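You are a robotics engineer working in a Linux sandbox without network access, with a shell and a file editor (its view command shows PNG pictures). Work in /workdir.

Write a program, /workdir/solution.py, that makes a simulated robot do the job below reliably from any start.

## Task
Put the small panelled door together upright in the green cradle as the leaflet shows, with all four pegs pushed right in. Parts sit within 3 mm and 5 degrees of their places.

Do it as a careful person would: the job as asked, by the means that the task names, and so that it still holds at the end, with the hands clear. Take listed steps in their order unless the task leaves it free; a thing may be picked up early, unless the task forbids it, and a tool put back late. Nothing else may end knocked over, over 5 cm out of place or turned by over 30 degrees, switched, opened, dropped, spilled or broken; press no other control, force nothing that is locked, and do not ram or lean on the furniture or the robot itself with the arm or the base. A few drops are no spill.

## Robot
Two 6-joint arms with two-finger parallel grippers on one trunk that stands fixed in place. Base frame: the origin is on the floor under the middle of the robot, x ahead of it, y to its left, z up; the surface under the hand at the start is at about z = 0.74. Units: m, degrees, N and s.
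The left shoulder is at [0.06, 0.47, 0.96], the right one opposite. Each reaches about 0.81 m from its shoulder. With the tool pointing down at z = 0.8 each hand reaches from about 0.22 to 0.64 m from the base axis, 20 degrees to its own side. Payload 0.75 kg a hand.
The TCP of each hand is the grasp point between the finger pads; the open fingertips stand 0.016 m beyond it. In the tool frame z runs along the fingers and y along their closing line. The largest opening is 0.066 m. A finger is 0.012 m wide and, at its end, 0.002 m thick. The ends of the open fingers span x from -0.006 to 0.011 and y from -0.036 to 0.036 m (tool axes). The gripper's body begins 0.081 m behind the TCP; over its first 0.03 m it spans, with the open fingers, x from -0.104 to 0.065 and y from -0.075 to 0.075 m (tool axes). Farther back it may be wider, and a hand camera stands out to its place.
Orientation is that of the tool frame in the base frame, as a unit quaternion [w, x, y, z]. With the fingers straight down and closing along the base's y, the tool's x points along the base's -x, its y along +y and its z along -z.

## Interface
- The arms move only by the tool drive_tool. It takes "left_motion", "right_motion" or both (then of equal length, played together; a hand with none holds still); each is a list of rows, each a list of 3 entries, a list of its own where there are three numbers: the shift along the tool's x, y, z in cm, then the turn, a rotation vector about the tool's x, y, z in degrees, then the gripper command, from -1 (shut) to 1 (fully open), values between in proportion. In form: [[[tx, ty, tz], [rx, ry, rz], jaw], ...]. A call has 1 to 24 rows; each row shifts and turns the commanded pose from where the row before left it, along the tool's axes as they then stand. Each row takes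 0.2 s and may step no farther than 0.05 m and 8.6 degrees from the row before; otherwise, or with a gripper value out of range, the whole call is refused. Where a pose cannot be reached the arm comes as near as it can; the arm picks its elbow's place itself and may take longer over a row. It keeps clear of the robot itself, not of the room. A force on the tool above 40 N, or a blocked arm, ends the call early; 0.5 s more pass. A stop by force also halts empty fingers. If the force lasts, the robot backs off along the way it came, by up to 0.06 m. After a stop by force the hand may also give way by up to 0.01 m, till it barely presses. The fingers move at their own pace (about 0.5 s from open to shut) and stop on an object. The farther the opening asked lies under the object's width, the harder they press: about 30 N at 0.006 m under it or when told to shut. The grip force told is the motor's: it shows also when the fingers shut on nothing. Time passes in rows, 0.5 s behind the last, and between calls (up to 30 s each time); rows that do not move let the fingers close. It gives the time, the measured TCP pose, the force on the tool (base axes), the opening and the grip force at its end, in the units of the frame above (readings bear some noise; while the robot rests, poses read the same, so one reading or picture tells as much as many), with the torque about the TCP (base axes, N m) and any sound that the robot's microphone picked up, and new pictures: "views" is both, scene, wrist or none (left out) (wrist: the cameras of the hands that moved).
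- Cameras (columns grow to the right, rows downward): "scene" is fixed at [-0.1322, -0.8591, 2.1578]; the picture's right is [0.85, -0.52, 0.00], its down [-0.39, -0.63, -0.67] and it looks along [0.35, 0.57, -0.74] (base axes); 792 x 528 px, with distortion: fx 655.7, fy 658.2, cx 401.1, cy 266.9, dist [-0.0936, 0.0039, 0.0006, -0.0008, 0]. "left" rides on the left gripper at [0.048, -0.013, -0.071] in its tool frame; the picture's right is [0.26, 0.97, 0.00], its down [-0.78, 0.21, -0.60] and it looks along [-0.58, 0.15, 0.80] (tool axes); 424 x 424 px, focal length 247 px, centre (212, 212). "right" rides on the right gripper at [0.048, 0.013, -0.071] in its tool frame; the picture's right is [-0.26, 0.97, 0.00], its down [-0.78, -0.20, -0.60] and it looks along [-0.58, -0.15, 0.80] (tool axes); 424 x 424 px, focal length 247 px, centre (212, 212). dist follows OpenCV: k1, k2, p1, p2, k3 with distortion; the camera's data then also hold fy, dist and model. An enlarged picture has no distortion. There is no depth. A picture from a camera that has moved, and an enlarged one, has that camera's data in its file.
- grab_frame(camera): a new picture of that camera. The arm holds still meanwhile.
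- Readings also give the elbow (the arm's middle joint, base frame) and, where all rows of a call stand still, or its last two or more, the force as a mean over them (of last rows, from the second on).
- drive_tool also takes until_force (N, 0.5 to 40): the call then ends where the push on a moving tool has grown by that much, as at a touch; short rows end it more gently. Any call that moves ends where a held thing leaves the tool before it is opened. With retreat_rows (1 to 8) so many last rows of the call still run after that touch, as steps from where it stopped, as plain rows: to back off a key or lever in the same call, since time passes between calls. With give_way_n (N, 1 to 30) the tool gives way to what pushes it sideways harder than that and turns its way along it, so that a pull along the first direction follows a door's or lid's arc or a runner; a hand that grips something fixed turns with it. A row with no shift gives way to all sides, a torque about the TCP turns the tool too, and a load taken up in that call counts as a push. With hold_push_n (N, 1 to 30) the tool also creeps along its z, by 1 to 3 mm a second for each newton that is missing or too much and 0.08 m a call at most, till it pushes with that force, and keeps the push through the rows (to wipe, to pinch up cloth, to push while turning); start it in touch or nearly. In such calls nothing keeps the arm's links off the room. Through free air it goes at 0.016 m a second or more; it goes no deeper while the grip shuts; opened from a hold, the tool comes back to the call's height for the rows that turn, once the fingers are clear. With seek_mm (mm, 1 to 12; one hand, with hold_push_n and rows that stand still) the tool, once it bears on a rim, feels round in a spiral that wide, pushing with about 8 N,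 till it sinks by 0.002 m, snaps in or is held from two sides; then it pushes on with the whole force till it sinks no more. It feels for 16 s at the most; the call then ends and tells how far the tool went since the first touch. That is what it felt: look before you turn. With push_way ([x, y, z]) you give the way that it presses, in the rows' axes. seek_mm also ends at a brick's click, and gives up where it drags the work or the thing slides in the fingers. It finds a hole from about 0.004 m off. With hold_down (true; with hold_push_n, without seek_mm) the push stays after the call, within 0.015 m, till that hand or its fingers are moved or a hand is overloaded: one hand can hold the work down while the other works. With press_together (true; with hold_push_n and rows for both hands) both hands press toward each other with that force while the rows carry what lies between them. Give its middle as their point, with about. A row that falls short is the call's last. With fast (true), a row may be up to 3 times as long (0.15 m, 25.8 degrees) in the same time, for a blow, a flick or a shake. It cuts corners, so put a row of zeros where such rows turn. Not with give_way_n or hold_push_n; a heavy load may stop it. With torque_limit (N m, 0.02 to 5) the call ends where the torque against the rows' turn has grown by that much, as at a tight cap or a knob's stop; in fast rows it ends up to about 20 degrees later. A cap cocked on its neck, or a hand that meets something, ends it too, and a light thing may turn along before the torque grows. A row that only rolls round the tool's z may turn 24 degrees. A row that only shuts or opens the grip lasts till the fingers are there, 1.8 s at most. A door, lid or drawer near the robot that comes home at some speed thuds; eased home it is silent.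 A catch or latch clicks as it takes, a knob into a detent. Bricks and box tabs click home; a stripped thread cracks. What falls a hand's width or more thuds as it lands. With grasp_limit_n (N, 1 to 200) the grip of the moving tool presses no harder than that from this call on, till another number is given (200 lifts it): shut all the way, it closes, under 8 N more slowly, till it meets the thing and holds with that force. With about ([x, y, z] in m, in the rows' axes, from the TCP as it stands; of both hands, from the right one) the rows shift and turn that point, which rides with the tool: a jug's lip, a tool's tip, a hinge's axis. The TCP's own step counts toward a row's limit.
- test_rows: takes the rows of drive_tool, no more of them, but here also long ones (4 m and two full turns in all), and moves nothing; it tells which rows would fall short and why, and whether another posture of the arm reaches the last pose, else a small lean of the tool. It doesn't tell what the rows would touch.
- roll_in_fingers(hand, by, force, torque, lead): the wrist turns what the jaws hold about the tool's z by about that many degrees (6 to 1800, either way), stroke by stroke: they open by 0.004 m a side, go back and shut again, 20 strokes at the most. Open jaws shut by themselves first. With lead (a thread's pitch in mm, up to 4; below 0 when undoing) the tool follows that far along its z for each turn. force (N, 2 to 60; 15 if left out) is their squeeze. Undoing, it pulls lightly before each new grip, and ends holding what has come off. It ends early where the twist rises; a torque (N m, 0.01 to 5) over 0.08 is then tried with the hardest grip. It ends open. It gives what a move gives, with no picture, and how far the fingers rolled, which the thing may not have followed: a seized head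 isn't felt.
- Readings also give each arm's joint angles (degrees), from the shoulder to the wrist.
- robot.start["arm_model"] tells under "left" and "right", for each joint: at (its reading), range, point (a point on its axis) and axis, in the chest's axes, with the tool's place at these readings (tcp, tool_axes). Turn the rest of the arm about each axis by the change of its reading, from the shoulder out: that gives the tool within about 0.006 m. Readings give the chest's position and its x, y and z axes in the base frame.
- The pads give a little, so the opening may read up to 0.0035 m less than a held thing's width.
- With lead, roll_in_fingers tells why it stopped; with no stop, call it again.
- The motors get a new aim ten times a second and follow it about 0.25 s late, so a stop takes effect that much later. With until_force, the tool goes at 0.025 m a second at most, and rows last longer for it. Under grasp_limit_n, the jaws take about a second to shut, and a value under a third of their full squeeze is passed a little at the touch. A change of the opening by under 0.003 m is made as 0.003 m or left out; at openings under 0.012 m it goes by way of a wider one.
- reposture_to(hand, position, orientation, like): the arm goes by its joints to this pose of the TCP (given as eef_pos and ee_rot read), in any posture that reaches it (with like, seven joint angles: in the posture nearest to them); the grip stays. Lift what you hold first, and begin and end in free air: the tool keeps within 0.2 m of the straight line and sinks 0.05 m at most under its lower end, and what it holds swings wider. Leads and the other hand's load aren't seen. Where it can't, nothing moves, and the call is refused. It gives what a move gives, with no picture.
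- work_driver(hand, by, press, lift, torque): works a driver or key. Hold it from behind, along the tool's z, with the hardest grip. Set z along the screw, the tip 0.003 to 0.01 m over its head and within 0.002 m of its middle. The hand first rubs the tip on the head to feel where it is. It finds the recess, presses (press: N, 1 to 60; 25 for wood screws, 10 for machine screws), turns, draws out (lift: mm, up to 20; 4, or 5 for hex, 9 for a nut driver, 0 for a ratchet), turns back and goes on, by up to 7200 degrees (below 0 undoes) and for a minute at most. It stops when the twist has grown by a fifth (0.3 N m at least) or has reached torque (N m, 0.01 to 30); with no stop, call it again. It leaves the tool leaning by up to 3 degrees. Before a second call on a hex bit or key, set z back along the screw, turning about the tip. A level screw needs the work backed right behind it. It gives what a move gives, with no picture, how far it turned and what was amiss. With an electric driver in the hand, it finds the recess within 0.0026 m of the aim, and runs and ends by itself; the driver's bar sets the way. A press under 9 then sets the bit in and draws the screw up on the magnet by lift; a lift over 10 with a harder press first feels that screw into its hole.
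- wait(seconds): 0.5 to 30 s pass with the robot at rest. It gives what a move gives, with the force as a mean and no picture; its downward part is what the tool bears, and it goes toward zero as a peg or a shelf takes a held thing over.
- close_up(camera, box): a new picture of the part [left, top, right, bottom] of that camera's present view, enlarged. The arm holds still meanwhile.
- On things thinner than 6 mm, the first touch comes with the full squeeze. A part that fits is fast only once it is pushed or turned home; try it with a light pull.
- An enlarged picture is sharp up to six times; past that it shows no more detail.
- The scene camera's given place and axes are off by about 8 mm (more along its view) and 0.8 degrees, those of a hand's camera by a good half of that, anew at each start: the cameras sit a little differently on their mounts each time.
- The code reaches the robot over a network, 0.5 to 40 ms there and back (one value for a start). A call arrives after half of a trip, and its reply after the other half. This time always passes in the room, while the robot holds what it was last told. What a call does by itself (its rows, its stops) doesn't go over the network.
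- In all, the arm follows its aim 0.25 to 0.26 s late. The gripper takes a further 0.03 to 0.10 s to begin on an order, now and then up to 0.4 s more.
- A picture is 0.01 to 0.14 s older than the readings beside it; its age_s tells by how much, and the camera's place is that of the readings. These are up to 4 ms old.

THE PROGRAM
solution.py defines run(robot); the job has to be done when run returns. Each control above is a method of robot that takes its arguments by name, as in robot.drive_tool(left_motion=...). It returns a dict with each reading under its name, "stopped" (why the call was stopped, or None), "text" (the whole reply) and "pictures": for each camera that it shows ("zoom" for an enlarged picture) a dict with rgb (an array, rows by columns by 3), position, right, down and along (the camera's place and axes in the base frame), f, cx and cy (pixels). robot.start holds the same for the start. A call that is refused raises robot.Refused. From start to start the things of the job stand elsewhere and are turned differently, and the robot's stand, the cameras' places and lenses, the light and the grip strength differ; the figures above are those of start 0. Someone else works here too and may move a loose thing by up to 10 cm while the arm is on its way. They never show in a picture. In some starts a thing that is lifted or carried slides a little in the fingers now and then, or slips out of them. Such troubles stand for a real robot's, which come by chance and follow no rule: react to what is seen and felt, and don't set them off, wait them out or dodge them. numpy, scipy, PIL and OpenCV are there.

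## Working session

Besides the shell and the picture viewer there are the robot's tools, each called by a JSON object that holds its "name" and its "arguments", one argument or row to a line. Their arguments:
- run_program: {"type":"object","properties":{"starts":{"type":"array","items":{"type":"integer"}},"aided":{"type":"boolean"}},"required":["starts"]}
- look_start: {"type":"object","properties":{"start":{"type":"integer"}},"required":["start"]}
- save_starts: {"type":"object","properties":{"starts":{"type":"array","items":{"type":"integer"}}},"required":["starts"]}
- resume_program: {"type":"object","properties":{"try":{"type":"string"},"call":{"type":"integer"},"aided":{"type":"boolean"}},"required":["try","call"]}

Start 0 reads:
t: 0.0
left_eef_pos: [0.3704, 0.2769, 1.0732]
left_ee_rot: [-0.009, 0.0, 1.0, 0.006]
left_force: [-0.2, -0.3, 0.2]
left_ft_torque: [-0.05, -0.01, -0.01]
left_grip_width: 0.066
left_grasp_force: 0.0
left_joint angles: [31.9, 2.1, 0.0, 85.0, 0.0, 94.2, 31.8]
left_elbow: [0.1199, 0.4332, 1.2581]
right_eef_pos: [0.343, -0.0807, 1.0327]
right_ee_rot: [-0.006, -0.004, 1.0, -0.008]
right_force: [0.6, -0.3, 0.1]
right_ft_torque: [-0.03, 0.01, 0.04]
right_grip_width: 0.066
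right_grasp_force: 0.0
right_joint angles: [53.9, 26.4, 0.0, 57.8, 0.1, 97.0, 53.5]
right_elbow: [0.1701, -0.3191, 1.2021]
chest position: [0.0002, 0.0001, 0.9599]
chest axes: [[1.0, 0.0004, 0.0], [-0.0004, 1.0, 0.0], [0.0, 0.0, 1.0]]
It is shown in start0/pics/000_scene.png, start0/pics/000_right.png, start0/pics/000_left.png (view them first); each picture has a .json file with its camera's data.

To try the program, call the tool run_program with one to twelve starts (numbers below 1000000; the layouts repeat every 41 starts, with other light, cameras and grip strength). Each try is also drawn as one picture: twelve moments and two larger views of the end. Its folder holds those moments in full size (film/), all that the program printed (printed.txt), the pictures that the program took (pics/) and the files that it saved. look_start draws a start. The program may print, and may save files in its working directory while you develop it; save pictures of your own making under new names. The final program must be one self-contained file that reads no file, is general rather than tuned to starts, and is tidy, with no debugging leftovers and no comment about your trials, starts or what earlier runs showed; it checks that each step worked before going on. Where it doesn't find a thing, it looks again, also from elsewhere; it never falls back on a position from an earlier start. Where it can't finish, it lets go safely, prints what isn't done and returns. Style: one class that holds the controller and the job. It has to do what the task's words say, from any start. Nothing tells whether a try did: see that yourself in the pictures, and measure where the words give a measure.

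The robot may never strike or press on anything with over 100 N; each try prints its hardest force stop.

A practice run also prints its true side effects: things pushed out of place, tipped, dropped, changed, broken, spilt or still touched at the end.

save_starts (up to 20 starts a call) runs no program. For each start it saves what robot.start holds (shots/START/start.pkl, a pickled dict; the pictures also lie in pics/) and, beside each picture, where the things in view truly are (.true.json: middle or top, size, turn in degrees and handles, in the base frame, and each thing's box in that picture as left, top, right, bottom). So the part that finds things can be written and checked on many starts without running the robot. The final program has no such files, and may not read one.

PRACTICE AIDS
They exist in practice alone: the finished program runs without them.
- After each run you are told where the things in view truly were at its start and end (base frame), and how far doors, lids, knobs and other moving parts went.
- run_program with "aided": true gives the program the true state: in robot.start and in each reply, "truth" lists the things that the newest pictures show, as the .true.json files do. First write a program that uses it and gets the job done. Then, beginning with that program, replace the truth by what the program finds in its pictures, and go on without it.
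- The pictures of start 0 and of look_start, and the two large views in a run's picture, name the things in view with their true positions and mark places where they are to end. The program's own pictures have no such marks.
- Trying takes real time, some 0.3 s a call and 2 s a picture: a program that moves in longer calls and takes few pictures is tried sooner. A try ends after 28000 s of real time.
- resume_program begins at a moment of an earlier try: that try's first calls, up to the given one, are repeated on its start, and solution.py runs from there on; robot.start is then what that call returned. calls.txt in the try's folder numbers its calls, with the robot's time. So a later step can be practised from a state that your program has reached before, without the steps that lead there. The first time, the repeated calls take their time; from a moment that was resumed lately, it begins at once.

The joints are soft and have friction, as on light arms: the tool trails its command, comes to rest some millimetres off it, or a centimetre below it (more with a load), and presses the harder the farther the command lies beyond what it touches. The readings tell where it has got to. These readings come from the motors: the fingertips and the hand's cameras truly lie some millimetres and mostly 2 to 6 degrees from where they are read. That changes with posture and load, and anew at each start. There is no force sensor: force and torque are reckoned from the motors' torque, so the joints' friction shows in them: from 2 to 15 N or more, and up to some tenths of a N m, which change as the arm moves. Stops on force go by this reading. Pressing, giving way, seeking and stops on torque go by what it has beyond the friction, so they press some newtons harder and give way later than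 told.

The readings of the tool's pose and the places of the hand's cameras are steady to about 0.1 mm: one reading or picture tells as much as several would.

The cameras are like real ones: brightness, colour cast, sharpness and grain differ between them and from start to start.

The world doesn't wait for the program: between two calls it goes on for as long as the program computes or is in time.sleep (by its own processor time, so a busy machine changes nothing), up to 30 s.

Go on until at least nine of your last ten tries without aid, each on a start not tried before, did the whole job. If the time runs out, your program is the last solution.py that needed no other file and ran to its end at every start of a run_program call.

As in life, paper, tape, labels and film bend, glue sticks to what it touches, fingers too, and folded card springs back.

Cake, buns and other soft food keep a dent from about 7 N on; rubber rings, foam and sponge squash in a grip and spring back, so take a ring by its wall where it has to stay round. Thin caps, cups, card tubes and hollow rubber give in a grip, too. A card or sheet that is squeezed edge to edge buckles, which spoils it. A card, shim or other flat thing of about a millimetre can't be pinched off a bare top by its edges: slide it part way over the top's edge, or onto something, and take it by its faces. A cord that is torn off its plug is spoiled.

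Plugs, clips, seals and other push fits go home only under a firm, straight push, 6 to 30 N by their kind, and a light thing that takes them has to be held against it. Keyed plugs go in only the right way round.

```bash
cd /workdir; ls -laR . | head -50; cat start0/pics/*.json; nproc; free -g; python3 -c "import cv2, scipy, numpy; print(cv2.__version__, scipy.__version__, numpy.__version__)"
```

```text
.:
total 16
drwxr-xr-x  4 agent agent 4096 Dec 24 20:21 .
drwxr-xr-x 22 root  root  4096 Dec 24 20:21 ..
drwxr-xr-x  2 agent agent 4096 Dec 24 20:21 pics
drwxr-xr-x  3 agent agent 4096 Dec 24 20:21 start0

./pics:
total 8
drwxr-xr-x 2 agent agent 4096 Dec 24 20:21 .
drwxr-xr-x 4 agent agent 4096 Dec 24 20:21 ..

./start0:
total 12
drwxr-xr-x 3 agent agent 4096 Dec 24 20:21 .
drwxr-xr-x 4 agent agent 4096 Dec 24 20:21 ..
drwxr-xr-x 2 agent agent 4096 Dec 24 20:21 pics

./start0/pics:
total 1172
drwxr-xr-x 2 agent agent   4096 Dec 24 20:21 .
drwxr-xr-x 3 agent agent   4096 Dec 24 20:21 ..
-rw-r--r-- 1 agent agent    198 Jan  1  1970 000_left.json
-rw-r--r-- 1 agent agent 277600 Jan  1  1970 000_left.png
-rw-r--r-- 1 agent agent    200 Jan  1  1970 000_right.json
-rw-r--r-- 1 agent agent 258629 Jan  1  1970 000_right.png
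-rw-r--r-- 1 agent agent    279 Jan  1  1970 000_scene.json
-rw-r--r-- 1 agent agent 638464 Jan  1  1970 000_scene.png
{"position": [0.3234, 0.2638, 1.1452], "right": [-0.2552, 0.9667, 0.0171], "down": [0.7865, 0.1972, 0.5852], "along": [0.5623, 0.1629, -0.8107], "f": 246.9, "cx": 212.0, "cy": 212.0, "age_s": 0.028}{"position": [0.2953, -0.0663, 1.1036], "right": [0.2482, 0.9686, -0.018], "down": [0.7851, -0.1901, 0.5894], "along": [0.5674, -0.1604, -0.8076], "f": 246.9, "cx": 212.0, "cy": 212.0, "age_s": 0.038}{"position": [-0.1322, -0.8591, 2.1578], "right": [0.8524, -0.5228, 0.0], "down": [-0.3877, -0.6322, -0.6708], "along": [0.3507, 0.5718, -0.7416], "f": 655.7, "cx": 401.1, "cy": 266.9, "fy": 658.2, "dist": [-0.0936, 0.0039, 0.0006, -0.0008, 0], "model": "radial", "age_s": 0.095}2
               total        used        free      shared  buff/cache   available
Mem:               3           0           3           0           0           3
Swap:              0           0           0
4.12.0 1.16.1 2.3.5
```

View /workdir/start0/pics/000_scene.png

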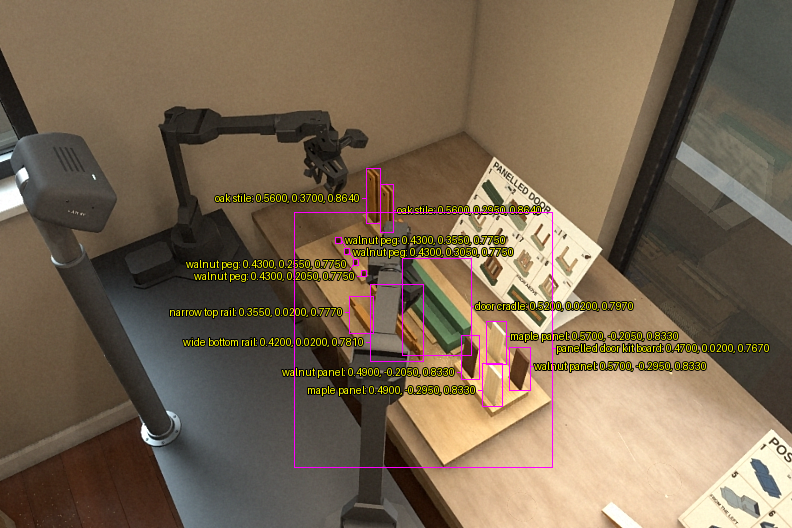

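View /workdir/start0/pics/000_right.png

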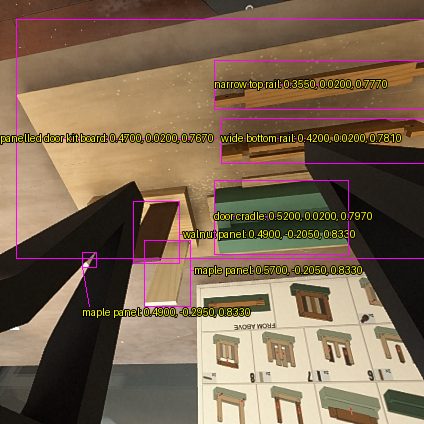

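View /workdir/start0/pics/000_left.png

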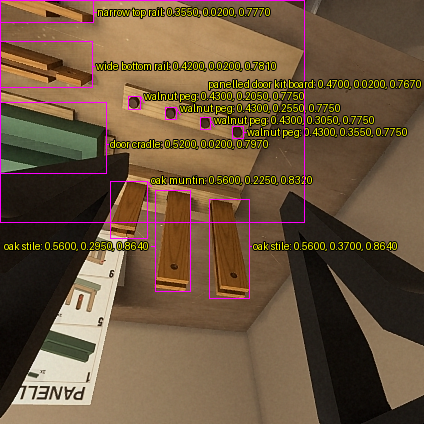

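{"name": "save_starts", "arguments": {
  "starts": [0,1,2,3,4,5,6,7,8,9,10,11,12,13,14,15,16,17,18,19]
}}

```text
shots/0: start.pkl, pics/000_scene.true.json, pics/000_right.true.json, pics/000_left.true.json
shots/1: start.pkl, pics/000_scene.true.json, pics/000_right.true.json, pics/000_left.true.json
shots/2: start.pkl, pics/000_scene.true.json, pics/000_right.true.json, pics/000_left.true.json
shots/3: start.pkl, pics/000_scene.true.json, pics/000_right.true.json, pics/000_left.true.json
shots/4: start.pkl, pics/000_scene.true.json, pics/000_right.true.json, pics/000_left.true.json
shots/5: start.pkl, pics/000_scene.true.json, pics/000_right.true.json, pics/000_left.true.json
shots/6: start.pkl, pics/000_scene.true.json, pics/000_right.true.json, pics/000_left.true.json
shots/7: start.pkl, pics/000_scene.true.json, pics/000_right.true.json, pics/000_left.true.json
shots/8: start.pkl, pics/000_scene.true.json, pics/000_right.true.json, pics/000_left.true.json
shots/9: start.pkl, pics/000_scene.true.json, pics/000_right.true.json, pics/000_left.true.json
shots/10: start.pkl, pics/000_scene.true.json, pics/000_right.true.json, pics/000_left.true.json
shots/11: start.pkl, pics/000_scene.true.json, pics/000_right.true.json, pics/000_left.true.json
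shots/12: start.pkl, pics/000_scene.true.json, pics/000_right.true.json, pics/000_left.true.json
shots/13: start.pkl, pics/000_scene.true.json, pics/000_right.true.json, pics/000_left.true.json
shots/14: start.pkl, pics/000_scene.true.json, pics/000_right.true.json, pics/000_left.true.json
shots/15: start.pkl, pics/000_scene.true.json, pics/000_right.true.json, pics/000_left.true.json
shots/16: start.pkl, pics/000_scene.true.json, pics/000_right.true.json, pics/000_left.true.json
shots/17: start.pkl, pics/000_scene.true.json, pics/000_right.true.json, pics/000_left.true.json
shots/18: start.pkl, pics/000_scene.true.json, pics/000_right.true.json, pics/000_left.true.json
shots/19: start.pkl, pics/000_scene.true.json, pics/000_right.true.json, pics/000_left.true.json
```

```bash
cd /workdir; cat > solution.py <<'EOF'
import numpy as np
from PIL import Image
def run(robot):
    s=robot.start
    for k,v in s.items():
        if k!='pictures': print(k, v)
    for name,box in dict(leaf=[440,145,620,345],leaf1=[460,150,560,250],leaf2=[510,190,610,290],leaf3=[445,220,545,320],leaf4=[490,245,590,345],
        cradle=[385,240,495,360],pan=[450,310,560,420],st=[325,160,425,290]).items():
        r=robot.close_up(camera='scene',box=box)
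        print(r['text'])
        Image.fromarray(r['pictures']['zoom']['rgb']).save(name+'.png')
EOF
```

```text
(no output)
```

{"name": "run_program", "arguments": {
  "starts": [0],
  "aided": true
}}

```text
start 0: the program ran to its end; ended at 3 s after 8 calls; force stops 0; side effects: none; picture: runs/002_start0/film.png
truly, at the start (base frame, m): wide bottom rail middle [0.42, 0.02, 0.781], turned -90.0 degrees; narrow top rail middle [0.355, 0.02, 0.777], turned -90.0 degrees; oak stile middle [0.56, 0.37, 0.864], turned -90.0 degrees; oak stile middle [0.56, 0.295, 0.864], turned -90.0 degrees; oak muntin middle [0.56, 0.225, 0.832], turned -90.0 degrees; walnut panel middle [0.49, -0.205, 0.833], turned -90.0 degrees; maple panel middle [0.49, -0.295, 0.833], turned -90.0 degrees; maple panel middle [0.57, -0.205, 0.833], turned -90.0 degrees; walnut panel middle [0.57, -0.295, 0.833], turned -90.0 degrees; walnut peg middle [0.43, 0.355, 0.775], turned -90.0 degrees; walnut peg middle [0.43, 0.305, 0.775], turned -90.0 degrees; walnut peg middle [0.43, 0.255, 0.775], turned -90.0 degrees; walnut peg middle [0.43, 0.205, 0.775], turned -90.0 degrees; door cradle middle [0.52, 0.02, 0.797], turned -90.0 degrees; panelled door kit board middle [0.47, 0.02, 0.767], turned -90.0 degrees
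truly, at the end (base frame, m): wide bottom rail middle [0.42, 0.02, 0.781], turned -90.0 degrees; narrow top rail middle [0.355, 0.02, 0.777], turned -90.0 degrees; oak stile middle [0.56, 0.37, 0.864], turned -90.0 degrees; oak stile middle [0.56, 0.295, 0.864], turned -90.0 degrees; oak muntin middle [0.56, 0.225, 0.832], turned -90.0 degrees; walnut panel middle [0.49, -0.205, 0.833], turned -90.0 degrees; maple panel middle [0.49, -0.295, 0.833], turned -90.0 degrees; maple panel middle [0.57, -0.205, 0.833], turned -90.0 degrees; walnut panel middle [0.57, -0.295, 0.833], turned -90.0 degrees; walnut peg middle [0.43, 0.355, 0.775], turned -90.0 degrees; walnut peg middle [0.43, 0.305, 0.775], turned -90.0 degrees; walnut peg middle [0.43, 0.255, 0.775], turned -90.0 degrees; walnut peg middle [0.43, 0.205, 0.775], turned -90.0 degrees; door cradle middle [0.52, 0.02, 0.797], turned -90.0 degrees; panelled door kit board middle [0.47, 0.02, 0.767], turned -90.0 degrees
5, 0.775], 'size': [0.014, 0.014, 0.031], 'yaw': -90.0, 'tilt': 0, 'foot_top_z': [0.759, 0.79]}, {'name': 'walnut peg', 'centre': [0.43, 0.255, 0.775], 'size': [0.014, 0.014, 0.031], 'yaw': -90.0, 'tilt': 0, 'foot_top_z': [0.759, 0.79]}, {'name': 'walnut peg', 'centre': [0.43, 0.205, 0.775], 'size': [0.014, 0.014, 0.031], 'yaw': -90.0, 'tilt': 0, 'foot_top_z': [0.759, 0.79]}, {'name': 'door cradle', 'centre': [0.52, 0.02, 0.797], 'size': [0.29, 0.07, 0.075], 'yaw': -90.0, 'tilt': 0, 'foot_top_z': [0.759, 0.834]}, {'name': 'panelled door kit board', 'centre': [0.47, 0.02, 0.767], 'size': [0.78, 0.32, 0.055], 'yaw': -90.0, 'tilt': 0, 'foot_top_z': [0.74, 0.794]}]
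arm_model {'left': {'at': [31.91, 2.06, 0.0, 85.0, -0.02, 94.19, 31.79], 'range': [[-175.0, 175.0], [-104.0, 70.0], [0.0, 0.0], [2.0, 178.0], [-175.0, 175.0], [-105.0, 126.0], [-175.0, 175.0]], 'point': [[0.06, 0.47, -0.048], [0.06, 0.47, 0.0], [0.06, 0.47, 0.0], [0.1197, 0.4328, 0.2977], [0.2892, 0.3273, 0.3079], [0.374, 0.2745, 0.313], [0.3721, 0.2757, 0.2083]], 'axis': [[0.0, 0.0, -1.0], [0.5285, 0.8489, 0.0], [0.0, 0.0, 0.0], [0.5285, 0.8489, 0.0], [-0.8478, 0.5278, -0.0512], [0.5285, 0.8489, 0.0004], [0.0183, -0.0119, 0.9998]], 'slides': [False, False, False, False, False, False, False], 'tcp': [0.3705, 0.2769, 0.1133], 'tool_axes': [[-0.9998, 0.0011, 0.0175], [0.0013, 0.9999, 0.0118], [-0.0175, 0.0119, -0.9998]]}, 'right': {'at': [53.95, 26.42, 0.0, 57.79, 0.08, 97.0, 53.49], 'range': [[-175.0, 175.0], [-104.0, 70.0], [0.0, 0.0], [2.0, 178.0], [-175.0, 175.0], [-105.0, 126.0], [-175.0, 175.0]], 'point': [[0.06, -0.47, -0.0481], [0.06, -0.47, 0.0], [0.06, -0.47, 0.0], [0.17, -0.319, 0.2422], [0.2871, -0.1581, 0.2623], [0.3456, -0.0776, 0.2724], [0.3442, -0.0794, 0.1677]], 'axis': [[0.0, 0.0, 1.0], [-0.8085, 0.5885, 0.0], [0.0, 0.0, 0.0], [-0.8085, 0.5885, 0.0], [0.5855, 0.8044, 0.1008], [-0.8086, 0.5884, 0.0015], [-0.0137, -0.0163, -0.9998]], 'slides': [False, False, False, False, False, False, False], 'tcp': [0.343, -0.0809, 0.0727], 'tool_axes': [[-0.9999, -0.0073, 0.013], [-0.0075, 0.9998, -0.0162], [-0.0129, -0.0163, -0.9998]]}}
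2.59 times; it has an f, cx and cy of its own
5.20 times; it has an f, cx and cy of its own
5.20 times; it has an f, cx and cy of its own
5.23 times; it has an f, cx and cy of its own
5.21 times; it has an f, cx and cy of its own
4.37 times; it has an f, cx and cy of its own
4.71 times; it has an f, cx and cy of its own
4.03 times; it has an f, cx and cy of its own
```

```bash
cd /workdir; ls -R runs/002_start0 | head -50; head -c 6000 runs/002_start0/printed.txt; echo; cat shots/0/pics/000_scene.true.json
```

```text
runs/002_start0:
calls.txt
cradle.png
film
film.png
leaf.png
leaf1.png
leaf2.png
leaf3.png
leaf4.png
pan.png
pics
printed.txt
solution.py
st.png

runs/002_start0/film:
00_0s.png
01_0s.png
02_0s.png
03_0s.png
04_0s.png
05_0s.png
06_3s.png
07_3s.png
08_3s.png
09_3s.png
10_3s.png
11_3s.png

runs/002_start0/pics:
000_left.json
000_left.png
000_right.json
000_right.png
000_scene.json
000_scene.png
001_zoom.json
001_zoom.png
002_zoom.json
002_zoom.png
003_zoom.json
003_zoom.png
004_zoom.json
004_zoom.png
005_zoom.json
005_zoom.png
006_zoom.json
006_zoom.png
007_zoom.json
stopped None
text t: 0.0
left_eef_pos: [0.3704, 0.2769, 1.0732]
left_ee_rot: [-0.009, 0.0, 1.0, 0.006]
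left_force: [-0.2, -0.3, 0.2]
left_ft_torque: [-0.05, -0.01, -0.01]
left_grip_width: 0.066
left_grasp_force: 0.0
left_joint angles: [31.9, 2.1, 0.0, 85.0, 0.0, 94.2, 31.8]
left_elbow: [0.1199, 0.4332, 1.2581]
right_eef_pos: [0.343, -0.0807, 1.0327]
right_ee_rot: [-0.006, -0.004, 1.0, -0.008]
right_force: [0.6, -0.3, 0.1]
right_ft_torque: [-0.03, 0.01, 0.04]
right_grip_width: 0.066
right_grasp_force: 0.0
right_joint angles: [53.9, 26.4, 0.0, 57.8, 0.1, 97.0, 53.5]
right_elbow: [0.1701, -0.3191, 1.2021]
chest position: [0.0002, 0.0001, 0.9599]
chest axes: [[1.0, 0.0004, 0.0], [-0.0004, 1.0, 0.0], [0.0, 0.0, 1.0]]
t 0.0
left_eef_pos [0.3704, 0.2769, 1.0732]
left_ee_rot [-0.009, 0.0, 1.0, 0.006]
left_force [-0.2, -0.3, 0.2]
left_ft_torque [-0.05, -0.01, -0.01]
left_grip_width 0.066
left_grasp_force 0.0
left_joint angles [31.9, 2.1, 0.0, 85.0, 0.0, 94.2, 31.8]
left_elbow [0.1199, 0.4332, 1.2581]
right_eef_pos [0.343, -0.0807, 1.0327]
right_ee_rot [-0.006, -0.004, 1.0, -0.008]
right_force [0.6, -0.3, 0.1]
right_ft_torque [-0.03, 0.01, 0.04]
right_grip_width 0.066
right_grasp_force 0.0
right_joint angles [53.9, 26.4, 0.0, 57.8, 0.1, 97.0, 53.5]
right_elbow [0.1701, -0.3191, 1.2021]
chest position [0.0002, 0.0001, 0.9599]
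chest axes [[1.0, 0.0004, 0.0], [-0.0004, 1.0, 0.0], [0.0, 0.0, 1.0]]
truth [{'name': 'wide bottom rail', 'centre': [0.42, 0.02, 0.781], 'size': [0.25, 0.044, 0.02], 'yaw': -90.0, 'tilt': 90, 'foot_top_z': [0.759, 0.803]}, {'name': 'narrow top rail', 'centre': [0.355, 0.02, 0.777], 'size': [0.25, 0.036, 0.02], 'yaw': -90.0, 'tilt': 90, 'foot_top_z': [0.759, 0.795]}, {'name': 'oak stile', 'centre': [0.56, 0.37, 0.864], 'size': [0.036, 0.21, 0.02], 'yaw': -90.0, 'tilt': 90, 'foot_top_z': [0.759, 0.969]}, {'name': 'oak stile', 'centre': [0.56, 0.295, 0.864], 'size': [0.036, 0.21, 0.02], 'yaw': -90.0, 'tilt': 90, 'foot_top_z': [0.759, 0.969]}, {'name': 'oak muntin', 'centre': [0.56, 0.225, 0.832], 'size': [0.03, 0.146, 0.02], 'yaw': -90.0, 'tilt': 90, 'foot_top_z': [0.759, 0.905]}, {'name': 'walnut panel', 'centre': [0.49, -0.205, 0.833], 'size': [0.045, 0.146, 0.007], 'yaw': -90.0, 'tilt': 90, 'foot_top_z': [0.759, 0.906]}, {'name': 'maple panel', 'centre': [0.49, -0.295, 0.833], 'size': [0.045, 0.146, 0.007], 'yaw': -90.0, 'tilt': 90, 'foot_top_z': [0.759, 0.906]}, {'name': 'maple panel', 'centre': [0.57, -0.205, 0.833], 'size': [0.045, 0.146, 0.007], 'yaw': -90.0, 'tilt': 90, 'foot_top_z': [0.759, 0.906]}, {'name': 'walnut panel', 'centre': [0.57, -0.295, 0.833], 'size': [0.045, 0.146, 0.007], 'yaw': -90.0, 'tilt': 90, 'foot_top_z': [0.759, 0.906]}, {'name': 'walnut peg', 'centre': [0.43, 0.355, 0.775], 'size': [0.014, 0.014, 0.031], 'yaw': -90.0, 'tilt': 0, 'foot_top_z': [0.759, 0.79]}, {'name': 'walnut peg', 'centre': [0.43, 0.305, 0.775], 'size': [0.014, 0.014, 0.031], 'yaw': -90.0, 'tilt': 0, 'foot_top_z': [0.759, 0.79]}, {'name': 'walnut peg', 'centre': [0.43, 0.255, 0.775], 'size': [0.014, 0.014, 0.031], 'yaw': -90.0, 'tilt': 0, 'foot_top_z': [0.759, 0.79]}, {'name':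 'walnut peg', 'centre': [0.43, 0.205, 0.775], 'size': [0.014, 0.014, 0.031], 'yaw': -90.0, 'tilt': 0, 'foot_top_z': [0.759, 0.79]}, {'name': 'door cradle', 'centre': [0.52, 0.02, 0.797], 'size': [0.29, 0.07, 0.075], 'yaw': -90.0, 'tilt': 0, 'foot_top_z': [0.759, 0.834]}, {'name': 'panelled door kit board', 'centre': [0.47, 0.02, 0.767], 'size': [0.78, 0.32, 0.055], 'yaw': -90.0, 'tilt': 0, 'foot_top_z': [0.74, 0.794]}]
arm_model {'left': {'at': [31.91, 2.06, 0.0, 85.0, -0.02, 94.19, 31.79], 'range': [[-175.0, 175.0], [-104.0, 70.0], [0.0, 0.0], [2.0, 178.0], [-175.0, 175.0], [-105.0, 126.0], [-175.0, 175.0]], 'point': [[0.06, 0.47, -0.048], [0.06, 0.47, 0.0], [0.06, 0.47, 0.0], [0.1197, 0.4328, 0.2977], [0.2892, 0.3273, 0.3079], [0.374, 0.2745, 0.313], [0.3721, 0.2757, 0.2083]], 'axis': [[0.0, 0.0, -1.0], [0.5285, 0.8489, 0.0], [0.0, 0.0, 0.0], [0.5285, 0.8489, 0.0], [-0.8478, 0.5278, -0.0512], [0.5285, 0.8489, 0.0004], [0.0183, -0.0119, 0.9998]], 'slides': [False, False, False, False, False, False, False], 'tcp': [0.3705, 0.2769, 0.1133], 'tool_axes': [[-0.9998, 0.0011, 0.0175], [0.0013, 0.9999, 0.0118], [-0.0175, 0.0119, -0.9998]]}, 'right': {'at': [53.95, 26.42, 0.0, 57.79, 0.08, 97.0, 53.49], 'range': [[-175.0, 175.0], [-104.0, 70.0], [0.0, 0.0], [2.0, 178.0], [-175.0, 175.0], [-105.0, 126.0], [-175.0, 175.0]], 'point': [[0.06, -0.47, -0.0481], [0.06, -0.47, 0.0], [0.06, -0.47, 0.0], [0.17, -0.319, 0.2422], [0.2871, -0.1581, 0.2623], [0.3456, -0.0776, 0.2724], [0.3442, -0.0794, 0.1677]], 'axis': [[0.0, 0.0, 1.0], [-0.8085, 0.5885, 0.0], [0.0, 0.0, 0.0], [-0.8085, 0.5885, 0.0], [0.5855, 0.8044, 0.1008], [-0.8086, 0.5884, 0.0015], [-0.0137, -0.0163, -0.9998]], 'slides': [False, False, False, False, False, False, False], 'tcp': [0.343, -0.0809, 0.0727], 'tool_axes': [[-0.9999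, -0.0073, 0.013], [-0.0075, 0.9998, -0.0162], [-0.0129, -0.0163, -0.9998]]}}
2.59 times; it has an f, cx and cy of its own
5.20 times; it has an f, cx and cy of its own
5.20 times; it has an f, cx and cy of its own
5.23 times; it has an f, cx and cy of its own
5.21 times; it has an f, cx and cy of its own
4.37 times; it has an f, cx and cy of its own
4.71 times; it has an f, cx and cy of its own
4.03 times; it has an f, cx and cy of its own

{"time_s": 0.0, "things": [{"name": "wide bottom rail", "centre": [0.42, 0.02, 0.781], "size": [0.25, 0.044, 0.02], "yaw": -90.0, "tilt": 90, "foot_top_z": [0.759, 0.803], "box": [370, 284, 423, 361]}, {"name": "narrow top rail", "centre": [0.355, 0.02, 0.777], "size": [0.25, 0.036, 0.02], "yaw": -90.0, "tilt": 90, "foot_top_z": [0.759, 0.795], "box": [349, 296, 373, 333]}, {"name": "oak stile", "centre": [0.56, 0.37, 0.864], "size": [0.036, 0.21, 0.02], "yaw": -90.0, "tilt": 90, "foot_top_z": [0.759, 0.969], "box": [366, 168, 380, 223]}, {"name": "oak stile", "centre": [0.56, 0.295, 0.864], "size": [0.036, 0.21, 0.02], "yaw": -90.0, "tilt": 90, "foot_top_z": [0.759, 0.969], "box": [380, 184, 393, 232]}, {"name": "oak muntin", "centre": [0.56, 0.225, 0.832], "size": [0.03, 0.146, 0.02], "yaw": -90.0, "tilt": 90, "foot_top_z": [0.759, 0.905]}, {"name": "walnut panel", "centre": [0.49, -0.205, 0.833], "size": [0.045, 0.146, 0.007], "yaw": -90.0, "tilt": 90, "foot_top_z": [0.759, 0.906], "box": [461, 335, 479, 379]}, {"name": "maple panel", "centre": [0.49, -0.295, 0.833], "size": [0.045, 0.146, 0.007], "yaw": -90.0, "tilt": 90, "foot_top_z": [0.759, 0.906], "box": [482, 363, 502, 406]}, {"name": "maple panel", "centre": [0.57, -0.205, 0.833], "size": [0.045, 0.146, 0.007], "yaw": -90.0, "tilt": 90, "foot_top_z": [0.759, 0.906], "box":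 [486, 321, 506, 364]}, {"name": "walnut panel", "centre": [0.57, -0.295, 0.833], "size": [0.045, 0.146, 0.007], "yaw": -90.0, "tilt": 90, "foot_top_z": [0.759, 0.906], "box": [509, 347, 530, 390]}, {"name": "walnut peg", "centre": [0.43, 0.355, 0.775], "size": [0.014, 0.014, 0.031], "yaw": -90.0, "tilt": 0, "foot_top_z": [0.759, 0.79], "box": [335, 237, 341, 243]}, {"name": "walnut peg", "centre": [0.43, 0.305, 0.775], "size": [0.014, 0.014, 0.031], "yaw": -90.0, "tilt": 0, "foot_top_z": [0.759, 0.79], "box": [344, 248, 349, 254]}, {"name": "walnut peg", "centre": [0.43, 0.255, 0.775], "size": [0.014, 0.014, 0.031], "yaw": -90.0, "tilt": 0, "foot_top_z": [0.759, 0.79], "box": [353, 259, 358, 265]}, {"name": "walnut peg", "centre": [0.43, 0.205, 0.775], "size": [0.014, 0.014, 0.031], "yaw": -90.0, "tilt": 0, "foot_top_z": [0.759, 0.79], "box": [361, 270, 366, 276]}, {"name": "door cradle", "centre": [0.52, 0.02, 0.797], "size": [0.29, 0.07, 0.075], "yaw": -90.0, "tilt": 0, "foot_top_z": [0.759, 0.834], "box": [402, 258, 471, 355]}, {"name": "panelled door kit board", "centre": [0.47, 0.02, 0.767], "size": [0.78, 0.32, 0.055], "yaw": -90.0, "tilt": 0, "foot_top_z": [0.74, 0.794], "box": [294, 212, 552, 467]}]}
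```

View /workdir/runs/002_start0/leaf.png

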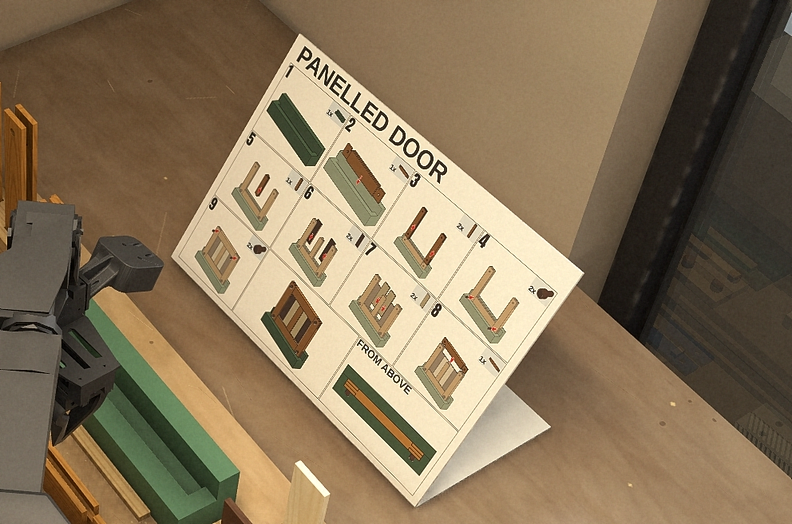

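View /workdir/runs/002_start0/film.png

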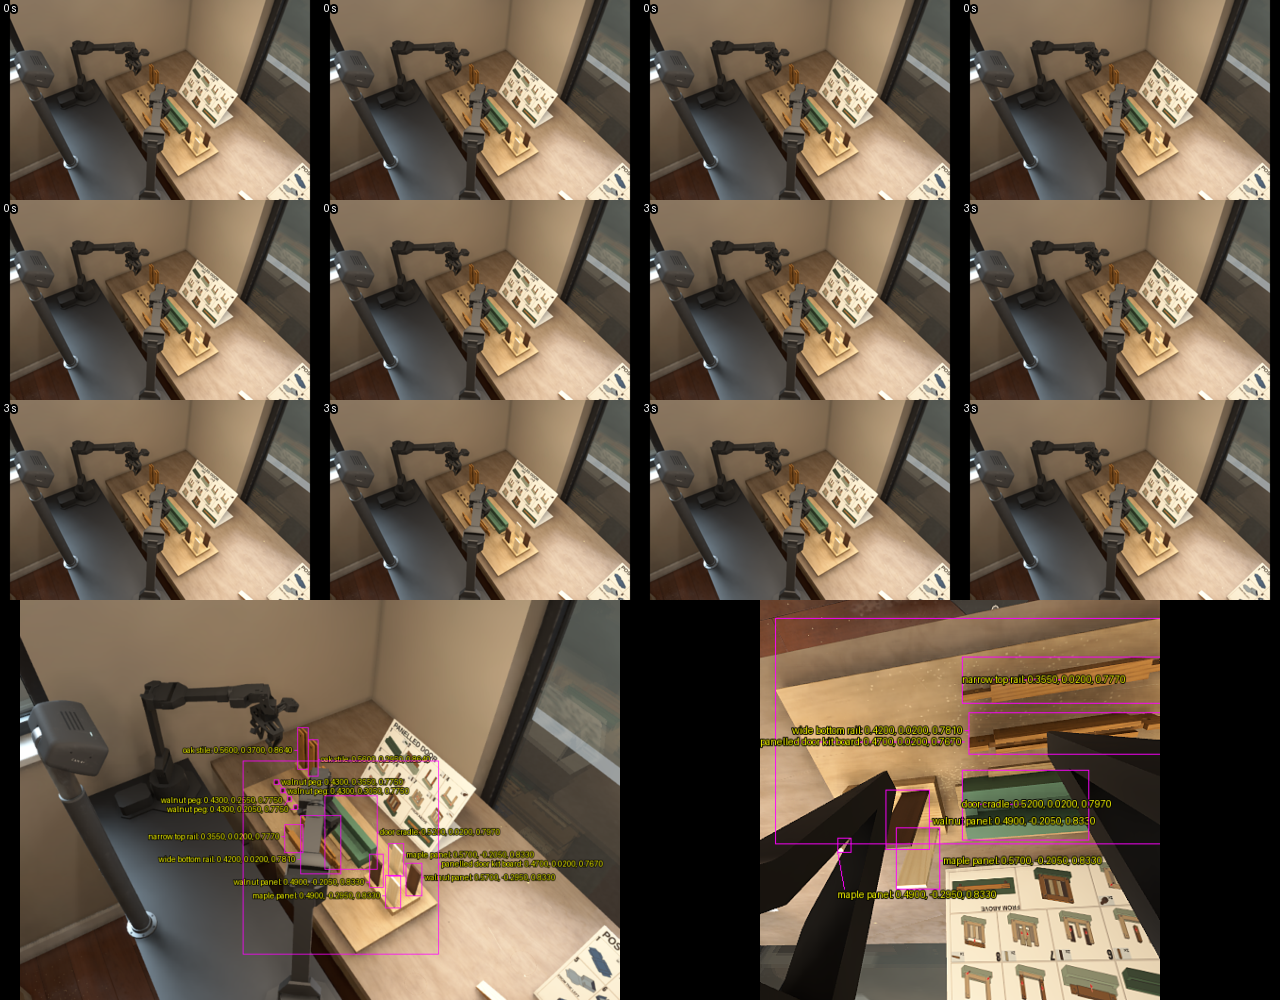

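```bash
cd /workdir; cat > lay.py <<'EOF'
import json,pickle,numpy as np,glob,sys
for s in range(20):
    T=[]
    for c in ['scene','left','right']:
        for t in json.load(open(f'shots/{s}/pics/000_{c}.true.json'))['things']:
            if not any(u['name']==t['name'] and u['centre']==t['centre'] for u in T): T.append(t)
    st=pickle.load(open(f'shots/{s}/start.pkl','rb'))
    cr=[t for t in T if t['name']=='door cradle'][0]
    a=np.radians(cr['yaw']+90); R=np.array([[np.cos(a),np.sin(a)],[-np.sin(a),np.cos(a)]])
    print(s,'cradle',cr['centre'],cr['yaw'],cr['size'],'scene',st['pictures']['scene']['position'],'chest',st['chest position'], 'L',st['left_eef_pos'],'R',st['right_eef_pos'])
    out=[]
    for t in T:
        if t is cr: continue
        d=R@(np.array(t['centre'][:2])-cr['centre'][:2])
        out.append(f"{''.join(w[0:2] for w in t['name'].split())}({d[0]*1000:.0f},{d[1]*1000:.0f},{t['yaw']-cr['yaw']:.0f})")
    print('    ',' '.join(out))
EOF
python3 lay.py
```

```text
0 cradle [0.52, 0.02, 0.797] -90.0 [0.29, 0.07, 0.075] scene [-0.1322 -0.8591  2.1578] chest [0.0002, 0.0001, 0.9599] L [0.3704, 0.2769, 1.0732] R [0.343, -0.0807, 1.0327]
     wibora(-100,0,0) natora(-165,0,0) oast(40,350,0) oast(40,275,0) oamu(40,205,0) wapa(-30,-225,0) mapa(-30,-315,0) mapa(50,-225,0) wapa(50,-315,0) wape(-90,335,0) wape(-90,285,0) wape(-90,235,0) wape(-90,185,0) padokibo(-50,0,0)
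1 cradle [0.52, 0.02, 0.797] -90.0 [0.29, 0.07, 0.075] scene [-0.4822 -0.5581  2.1698] chest [0.0001, 0.0001, 0.9601] L [0.3435, 0.2391, 1.0635] R [0.3477, -0.057, 1.0227]
     wibora(-100,0,0) natora(-165,0,0) oast(40,350,0) oast(40,275,0) oamu(40,205,0) wapa(-30,-225,0) mapa(-30,-315,0) mapa(50,-225,0) wapa(50,-315,0) wape(-90,335,0) wape(-90,285,0) wape(-90,235,0) wape(-90,185,0) padokibo(-50,0,0)
2 cradle [0.52, 0.02, 0.797] -90.0 [0.29, 0.07, 0.075] scene [ 0.295  -0.0077  1.7968] chest [-0.0001, -0.0, 0.9601] L [0.2912, 0.2021, 1.0984] R [0.344, -0.075, 0.9974]
     wibora(-100,0,0) natora(-165,0,0) oast(40,350,0) oast(40,275,0) oamu(40,205,0) wapa(-30,-225,0) mapa(-30,-315,0) mapa(50,-225,0) wapa(50,-315,0) wape(-90,285,0) wape(-90,235,0) wape(-90,185,0) padokibo(-50,0,0)
3 cradle [0.52, 0.02, 0.797] -90.0 [0.29, 0.07, 0.075] scene [-0.4222 -0.8317  2.0279] chest [0.0, -0.0, 0.96] L [0.4172, 0.3338, 1.0239] R [0.342, -0.0832, 0.9972]
     wibora(-100,0,0) natora(-165,0,0) oast(40,350,0) oast(40,275,0) oamu(40,205,0) wapa(-30,-225,0) mapa(-30,-315,0) mapa(50,-225,0) wapa(50,-315,0) wape(-90,335,0) wape(-90,285,0) wape(-90,235,0) wape(-90,185,0) padokibo(-50,0,0)
4 cradle [0.52, 0.12, 0.797] -90.0 [0.29, 0.07, 0.075] scene [-0.2007 -0.4291  1.8435] chest [-0.0001, -0.0, 0.9599] L [0.3981, 0.3766, 1.0995] R [0.2863, -0.03, 1.049]
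     wibora(-100,0,0) natora(-165,0,0) oast(40,350,0) oast(40,275,0) oamu(40,205,0) wapa(-30,-225,0) mapa(-30,-315,0) mapa(50,-225,0) wapa(50,-315,0) wape(-90,335,0) wape(-90,285,0) wape(-90,235,0) wape(-90,185,0) padokibo(-50,0,0)
5 cradle [0.47, 0.07, 0.797] -90.0 [0.29, 0.07, 0.075] scene [ 0.0903 -0.0574  1.7419] chest [0.0, -0.0001, 0.96] L [0.4465, 0.3832, 1.0416] R [0.3506, -0.0178, 0.9965]
     wibora(-100,0,0) natora(-165,0,0) oast(40,350,0) oast(40,275,0) oamu(40,205,0) wapa(-30,-225,0) mapa(-30,-315,0) mapa(50,-225,0) wapa(50,-315,0) wape(-90,335,0) wape(-90,285,0) wape(-90,235,0) wape(-90,185,0) padokibo(-50,0,0)
6 cradle [0.52, 0.02, 0.797] -90.0 [0.29, 0.07, 0.075] scene [ 0.1244 -0.0832  1.7796] chest [-0.0001, -0.0001, 0.96] L [0.4126, 0.2852, 1.0373] R [0.3458, -0.0637, 0.9968]
     wibora(-100,0,0) natora(-165,0,0) oast(40,350,0) oast(40,275,0) oamu(40,205,0) wapa(-30,-225,0) mapa(-30,-315,0) mapa(50,-225,0) wapa(50,-315,0) wape(-90,335,0) wape(-90,285,0) wape(-90,235,0) wape(-90,185,0) padokibo(-50,0,0)
7 cradle [0.52, 0.02, 0.797] -90.0 [0.29, 0.07, 0.075] scene [0.1203 0.0595 1.7557] chest [-0.0001, -0.0, 0.96] L [0.3614, 0.2991, 1.0699] R [0.3449, -0.0717, 0.9973]
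     wibora(-100,0,0) natora(-165,0,0) oast(40,350,0) oast(40,275,0) oamu(40,205,0) wapa(-30,-225,0) mapa(-30,-315,0) mapa(50,-225,0) wapa(50,-315,0) wape(-90,335,0) wape(-90,285,0) wape(-90,235,0) wape(-90,185,0) padokibo(-50,0,0)
8 cradle [0.52, 0.07, 0.797] -90.0 [0.29, 0.07, 0.075] scene [0.1619 0.0036 1.7869] chest [0.0, 0.0002, 0.96] L [0.3905, 0.409, 1.0833] R [0.3488, -0.0427, 0.9972]
     wibora(-100,0,0) natora(-165,0,0) oast(40,350,0) oast(40,275,0) oamu(40,205,0) wapa(-30,-225,0) mapa(-30,-315,0) mapa(50,-225,0) wapa(50,-315,0) wape(-90,335,0) wape(-90,285,0) wape(-90,235,0) wape(-90,185,0) padokibo(-50,0,0)
9 cradle [0.52, 0.02, 0.797] -90.0 [0.29, 0.07, 0.075] scene [ 0.2131 -0.4866  1.6301] chest [-0.0001, 0.0001, 0.9601] L [0.3944, 0.3296, 1.0941] R [0.285, -0.0395, 1.0597]
     wibora(-100,0,0) natora(-165,0,0) oast(40,350,0) oast(40,275,0) oamu(40,205,0) wapa(-30,-225,0) mapa(-30,-315,0) mapa(50,-225,0) wapa(50,-315,0) wape(-90,335,0) wape(-90,285,0) wape(-90,235,0) wape(-90,185,0) padokibo(-50,0,0)Traceback (most recent call last):
  File "/workdir/lay.py", line 8, in <module>
    cr=[t for t in T if t['name']=='door cradle'][0]
       ~~~~~~~~~~~~~~~~~~~~~~~~~~~~~~~~~~~~~~~~~~^^^
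IndexError: list index out of range
```

```bash
cd /workdir; python3 -c "
from PIL import Image
ims=[Image.open(f'shots/{s}/pics/000_scene.png').convert('RGB') for s in range(1,7)]
W=Image.new('RGB',(792*2,528*3))
for i,m in enumerate(ims): W.paste(m,(792*(i%2),528*(i//2)))
W.save('m.png')
"
```

```text
(no output)
```

View /workdir/m.png

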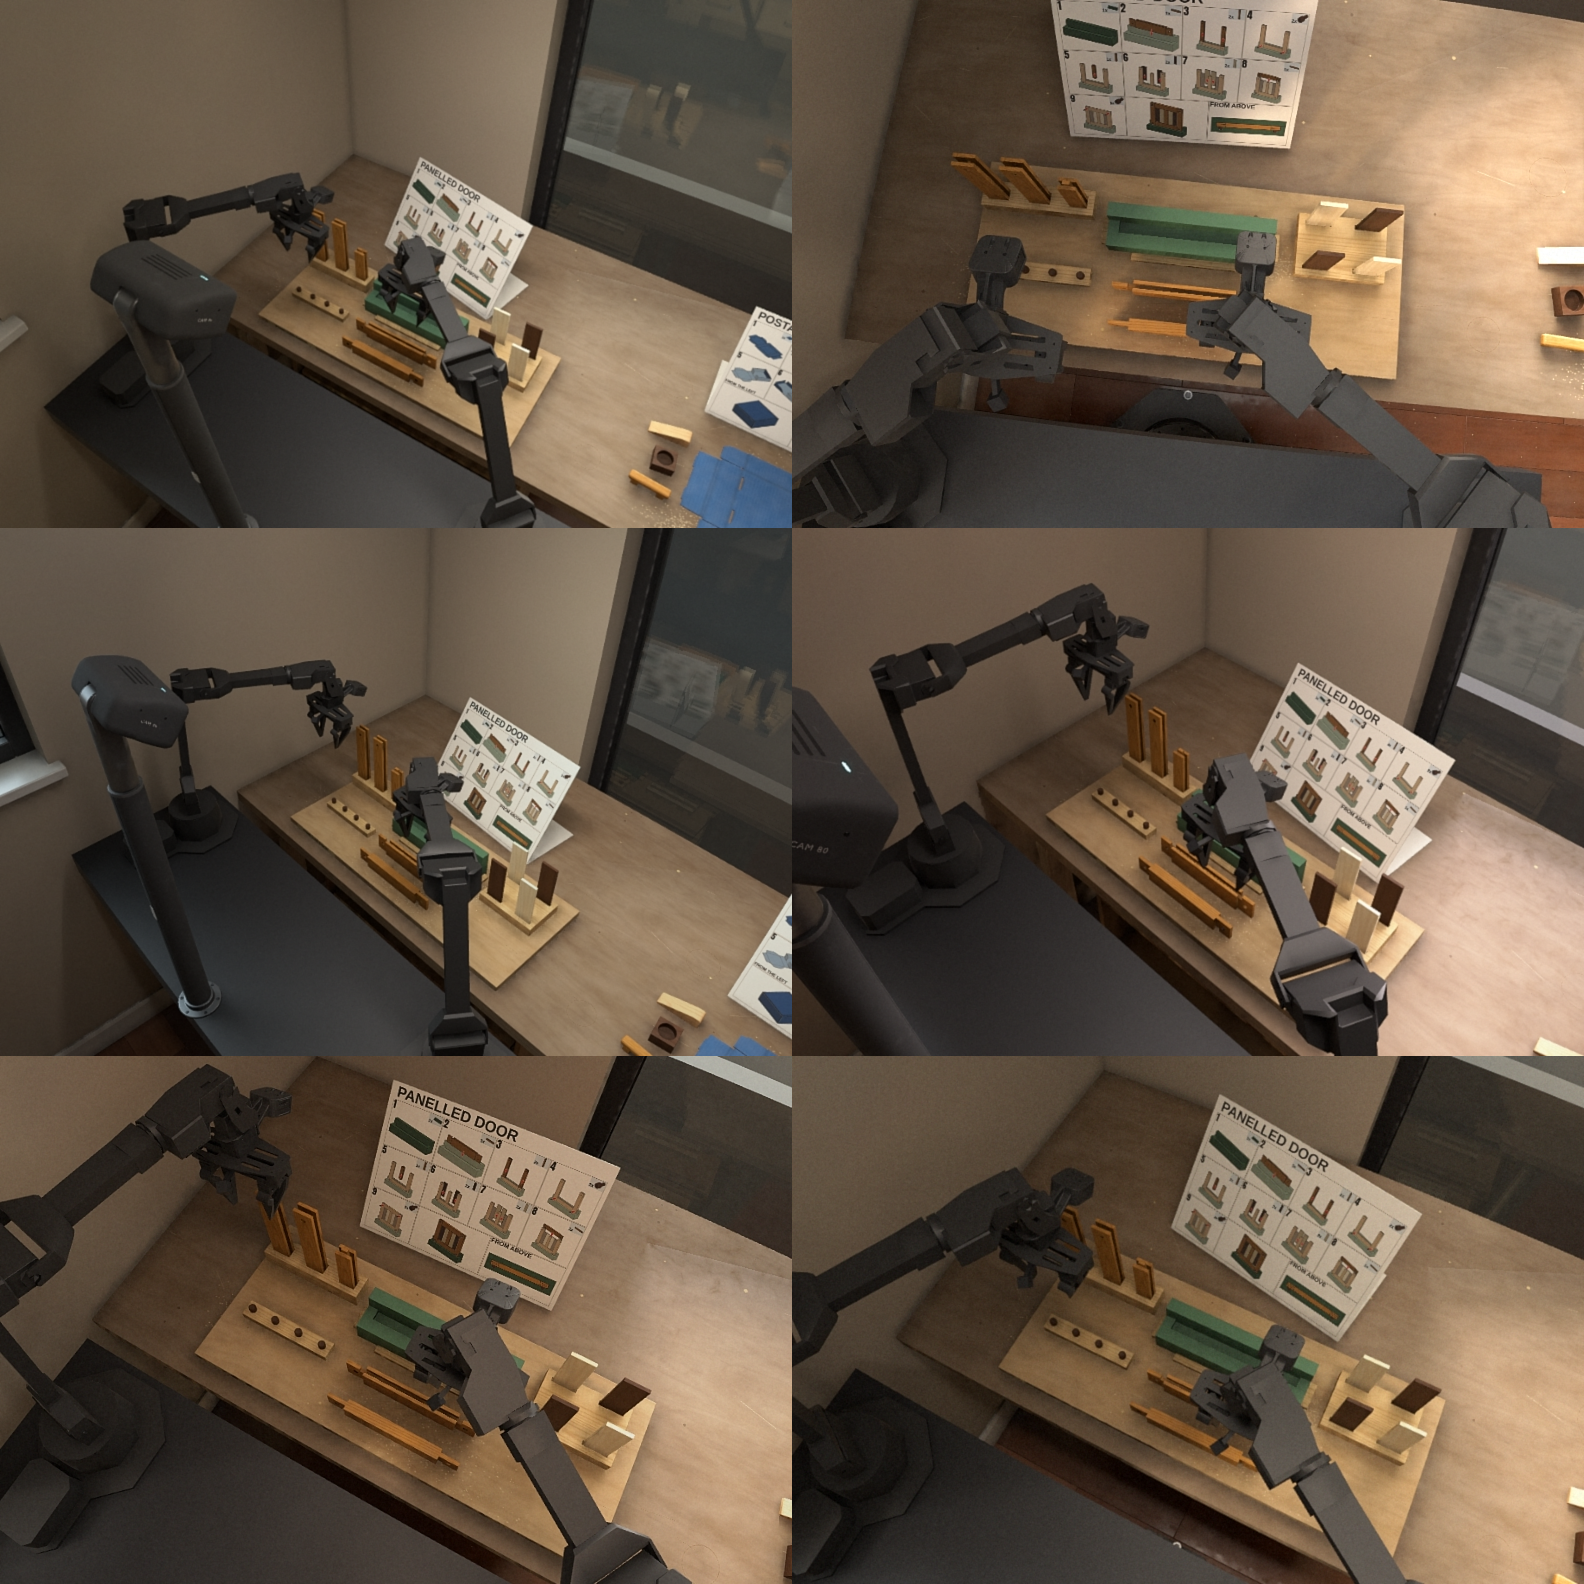

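```bash
cd /workdir; cat > lay.py <<'EOF'
import json,pickle,numpy as np,glob,sys
ref=None
for s in range(20):
    T=[]
    for c in ['scene','left','right']:
        for t in json.load(open(f'shots/{s}/pics/000_{c}.true.json'))['things']:
            if not any(u['name']==t['name'] and u['centre']==t['centre'] for u in T): T.append(t)
    st=pickle.load(open(f'shots/{s}/start.pkl','rb'))
    cr=[t for t in T if 'board' in t['name']][0]
    a=np.radians(cr['yaw']+90); R=np.array([[np.cos(a),np.sin(a)],[-np.sin(a),np.cos(a)]])
    out=set()
    for t in T:
        if t is cr: continue
        d=R@(np.array(t['centre'][:2])-cr['centre'][:2])
        out.add(f"{''.join(w[0:2] for w in t['name'].split())}({d[0]*1000:.0f},{d[1]*1000:.0f},{t['yaw']-cr['yaw']:.0f})")
    if ref is None: ref=out
    print(s,'board',cr['centre'],cr['yaw'],'scene',np.round(st['pictures']['scene']['position'],2),round(st['pictures']['scene']['f']), 'L',st['left_eef_pos'],'R',st['right_eef_pos'], out-ref)
print(st['pictures']['scene'].keys(), st['pictures']['left'].keys())
EOF
python3 lay.py; python3 -c "
from PIL import Image
ims=[Image.open(f'shots/{s}/pics/000_scene.png').convert('RGB').resize((528,352)) for s in range(8,20)]
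W=Image.new('RGB',(528*3,352*4))
for i,m in enumerate(ims): W.paste(m,(528*(i%3),352*(i//3)))
W.save('m.png')
"
```

```text
0 board [0.47, 0.02, 0.767] -90.0 scene [-0.13 -0.86  2.16] 656 L [0.3704, 0.2769, 1.0732] R [0.343, -0.0807, 1.0327] set()
1 board [0.47, 0.02, 0.767] -90.0 scene [-0.48 -0.56  2.17] 656 L [0.3435, 0.2391, 1.0635] R [0.3477, -0.057, 1.0227] set()
2 board [0.47, 0.02, 0.767] -90.0 scene [ 0.3  -0.01  1.8 ] 587 L [0.2912, 0.2021, 1.0984] R [0.344, -0.075, 0.9974] set()
3 board [0.47, 0.02, 0.767] -90.0 scene [-0.42 -0.83  2.03] 656 L [0.4172, 0.3338, 1.0239] R [0.342, -0.0832, 0.9972] set()
4 board [0.47, 0.12, 0.767] -90.0 scene [-0.2  -0.43  1.84] 656 L [0.3981, 0.3766, 1.0995] R [0.2863, -0.03, 1.049] set()
5 board [0.42, 0.07, 0.767] -90.0 scene [ 0.09 -0.06  1.74] 588 L [0.4465, 0.3832, 1.0416] R [0.3506, -0.0178, 0.9965] set()
6 board [0.47, 0.02, 0.767] -90.0 scene [ 0.12 -0.08  1.78] 587 L [0.4126, 0.2852, 1.0373] R [0.3458, -0.0637, 0.9968] set()
7 board [0.47, 0.02, 0.767] -90.0 scene [0.12 0.06 1.76] 656 L [0.3614, 0.2991, 1.0699] R [0.3449, -0.0717, 0.9973] set()
8 board [0.47, 0.07, 0.767] -90.0 scene [0.16 0.   1.79] 570 L [0.3905, 0.409, 1.0833] R [0.3488, -0.0427, 0.9972] set()
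9 board [0.47, 0.02, 0.767] -90.0 scene [ 0.21 -0.49  1.63] 532 L [0.3944, 0.3296, 1.0941] R [0.285, -0.0395, 1.0597] set()Traceback (most recent call last):
  File "/workdir/lay.py", line 9, in <module>
    cr=[t for t in T if 'board' in t['name']][0]
       ~~~~~~~~~~~~~~~~~~~~~~~~~~~~~~~~~~~~~~^^^
IndexError: list index out of range
```

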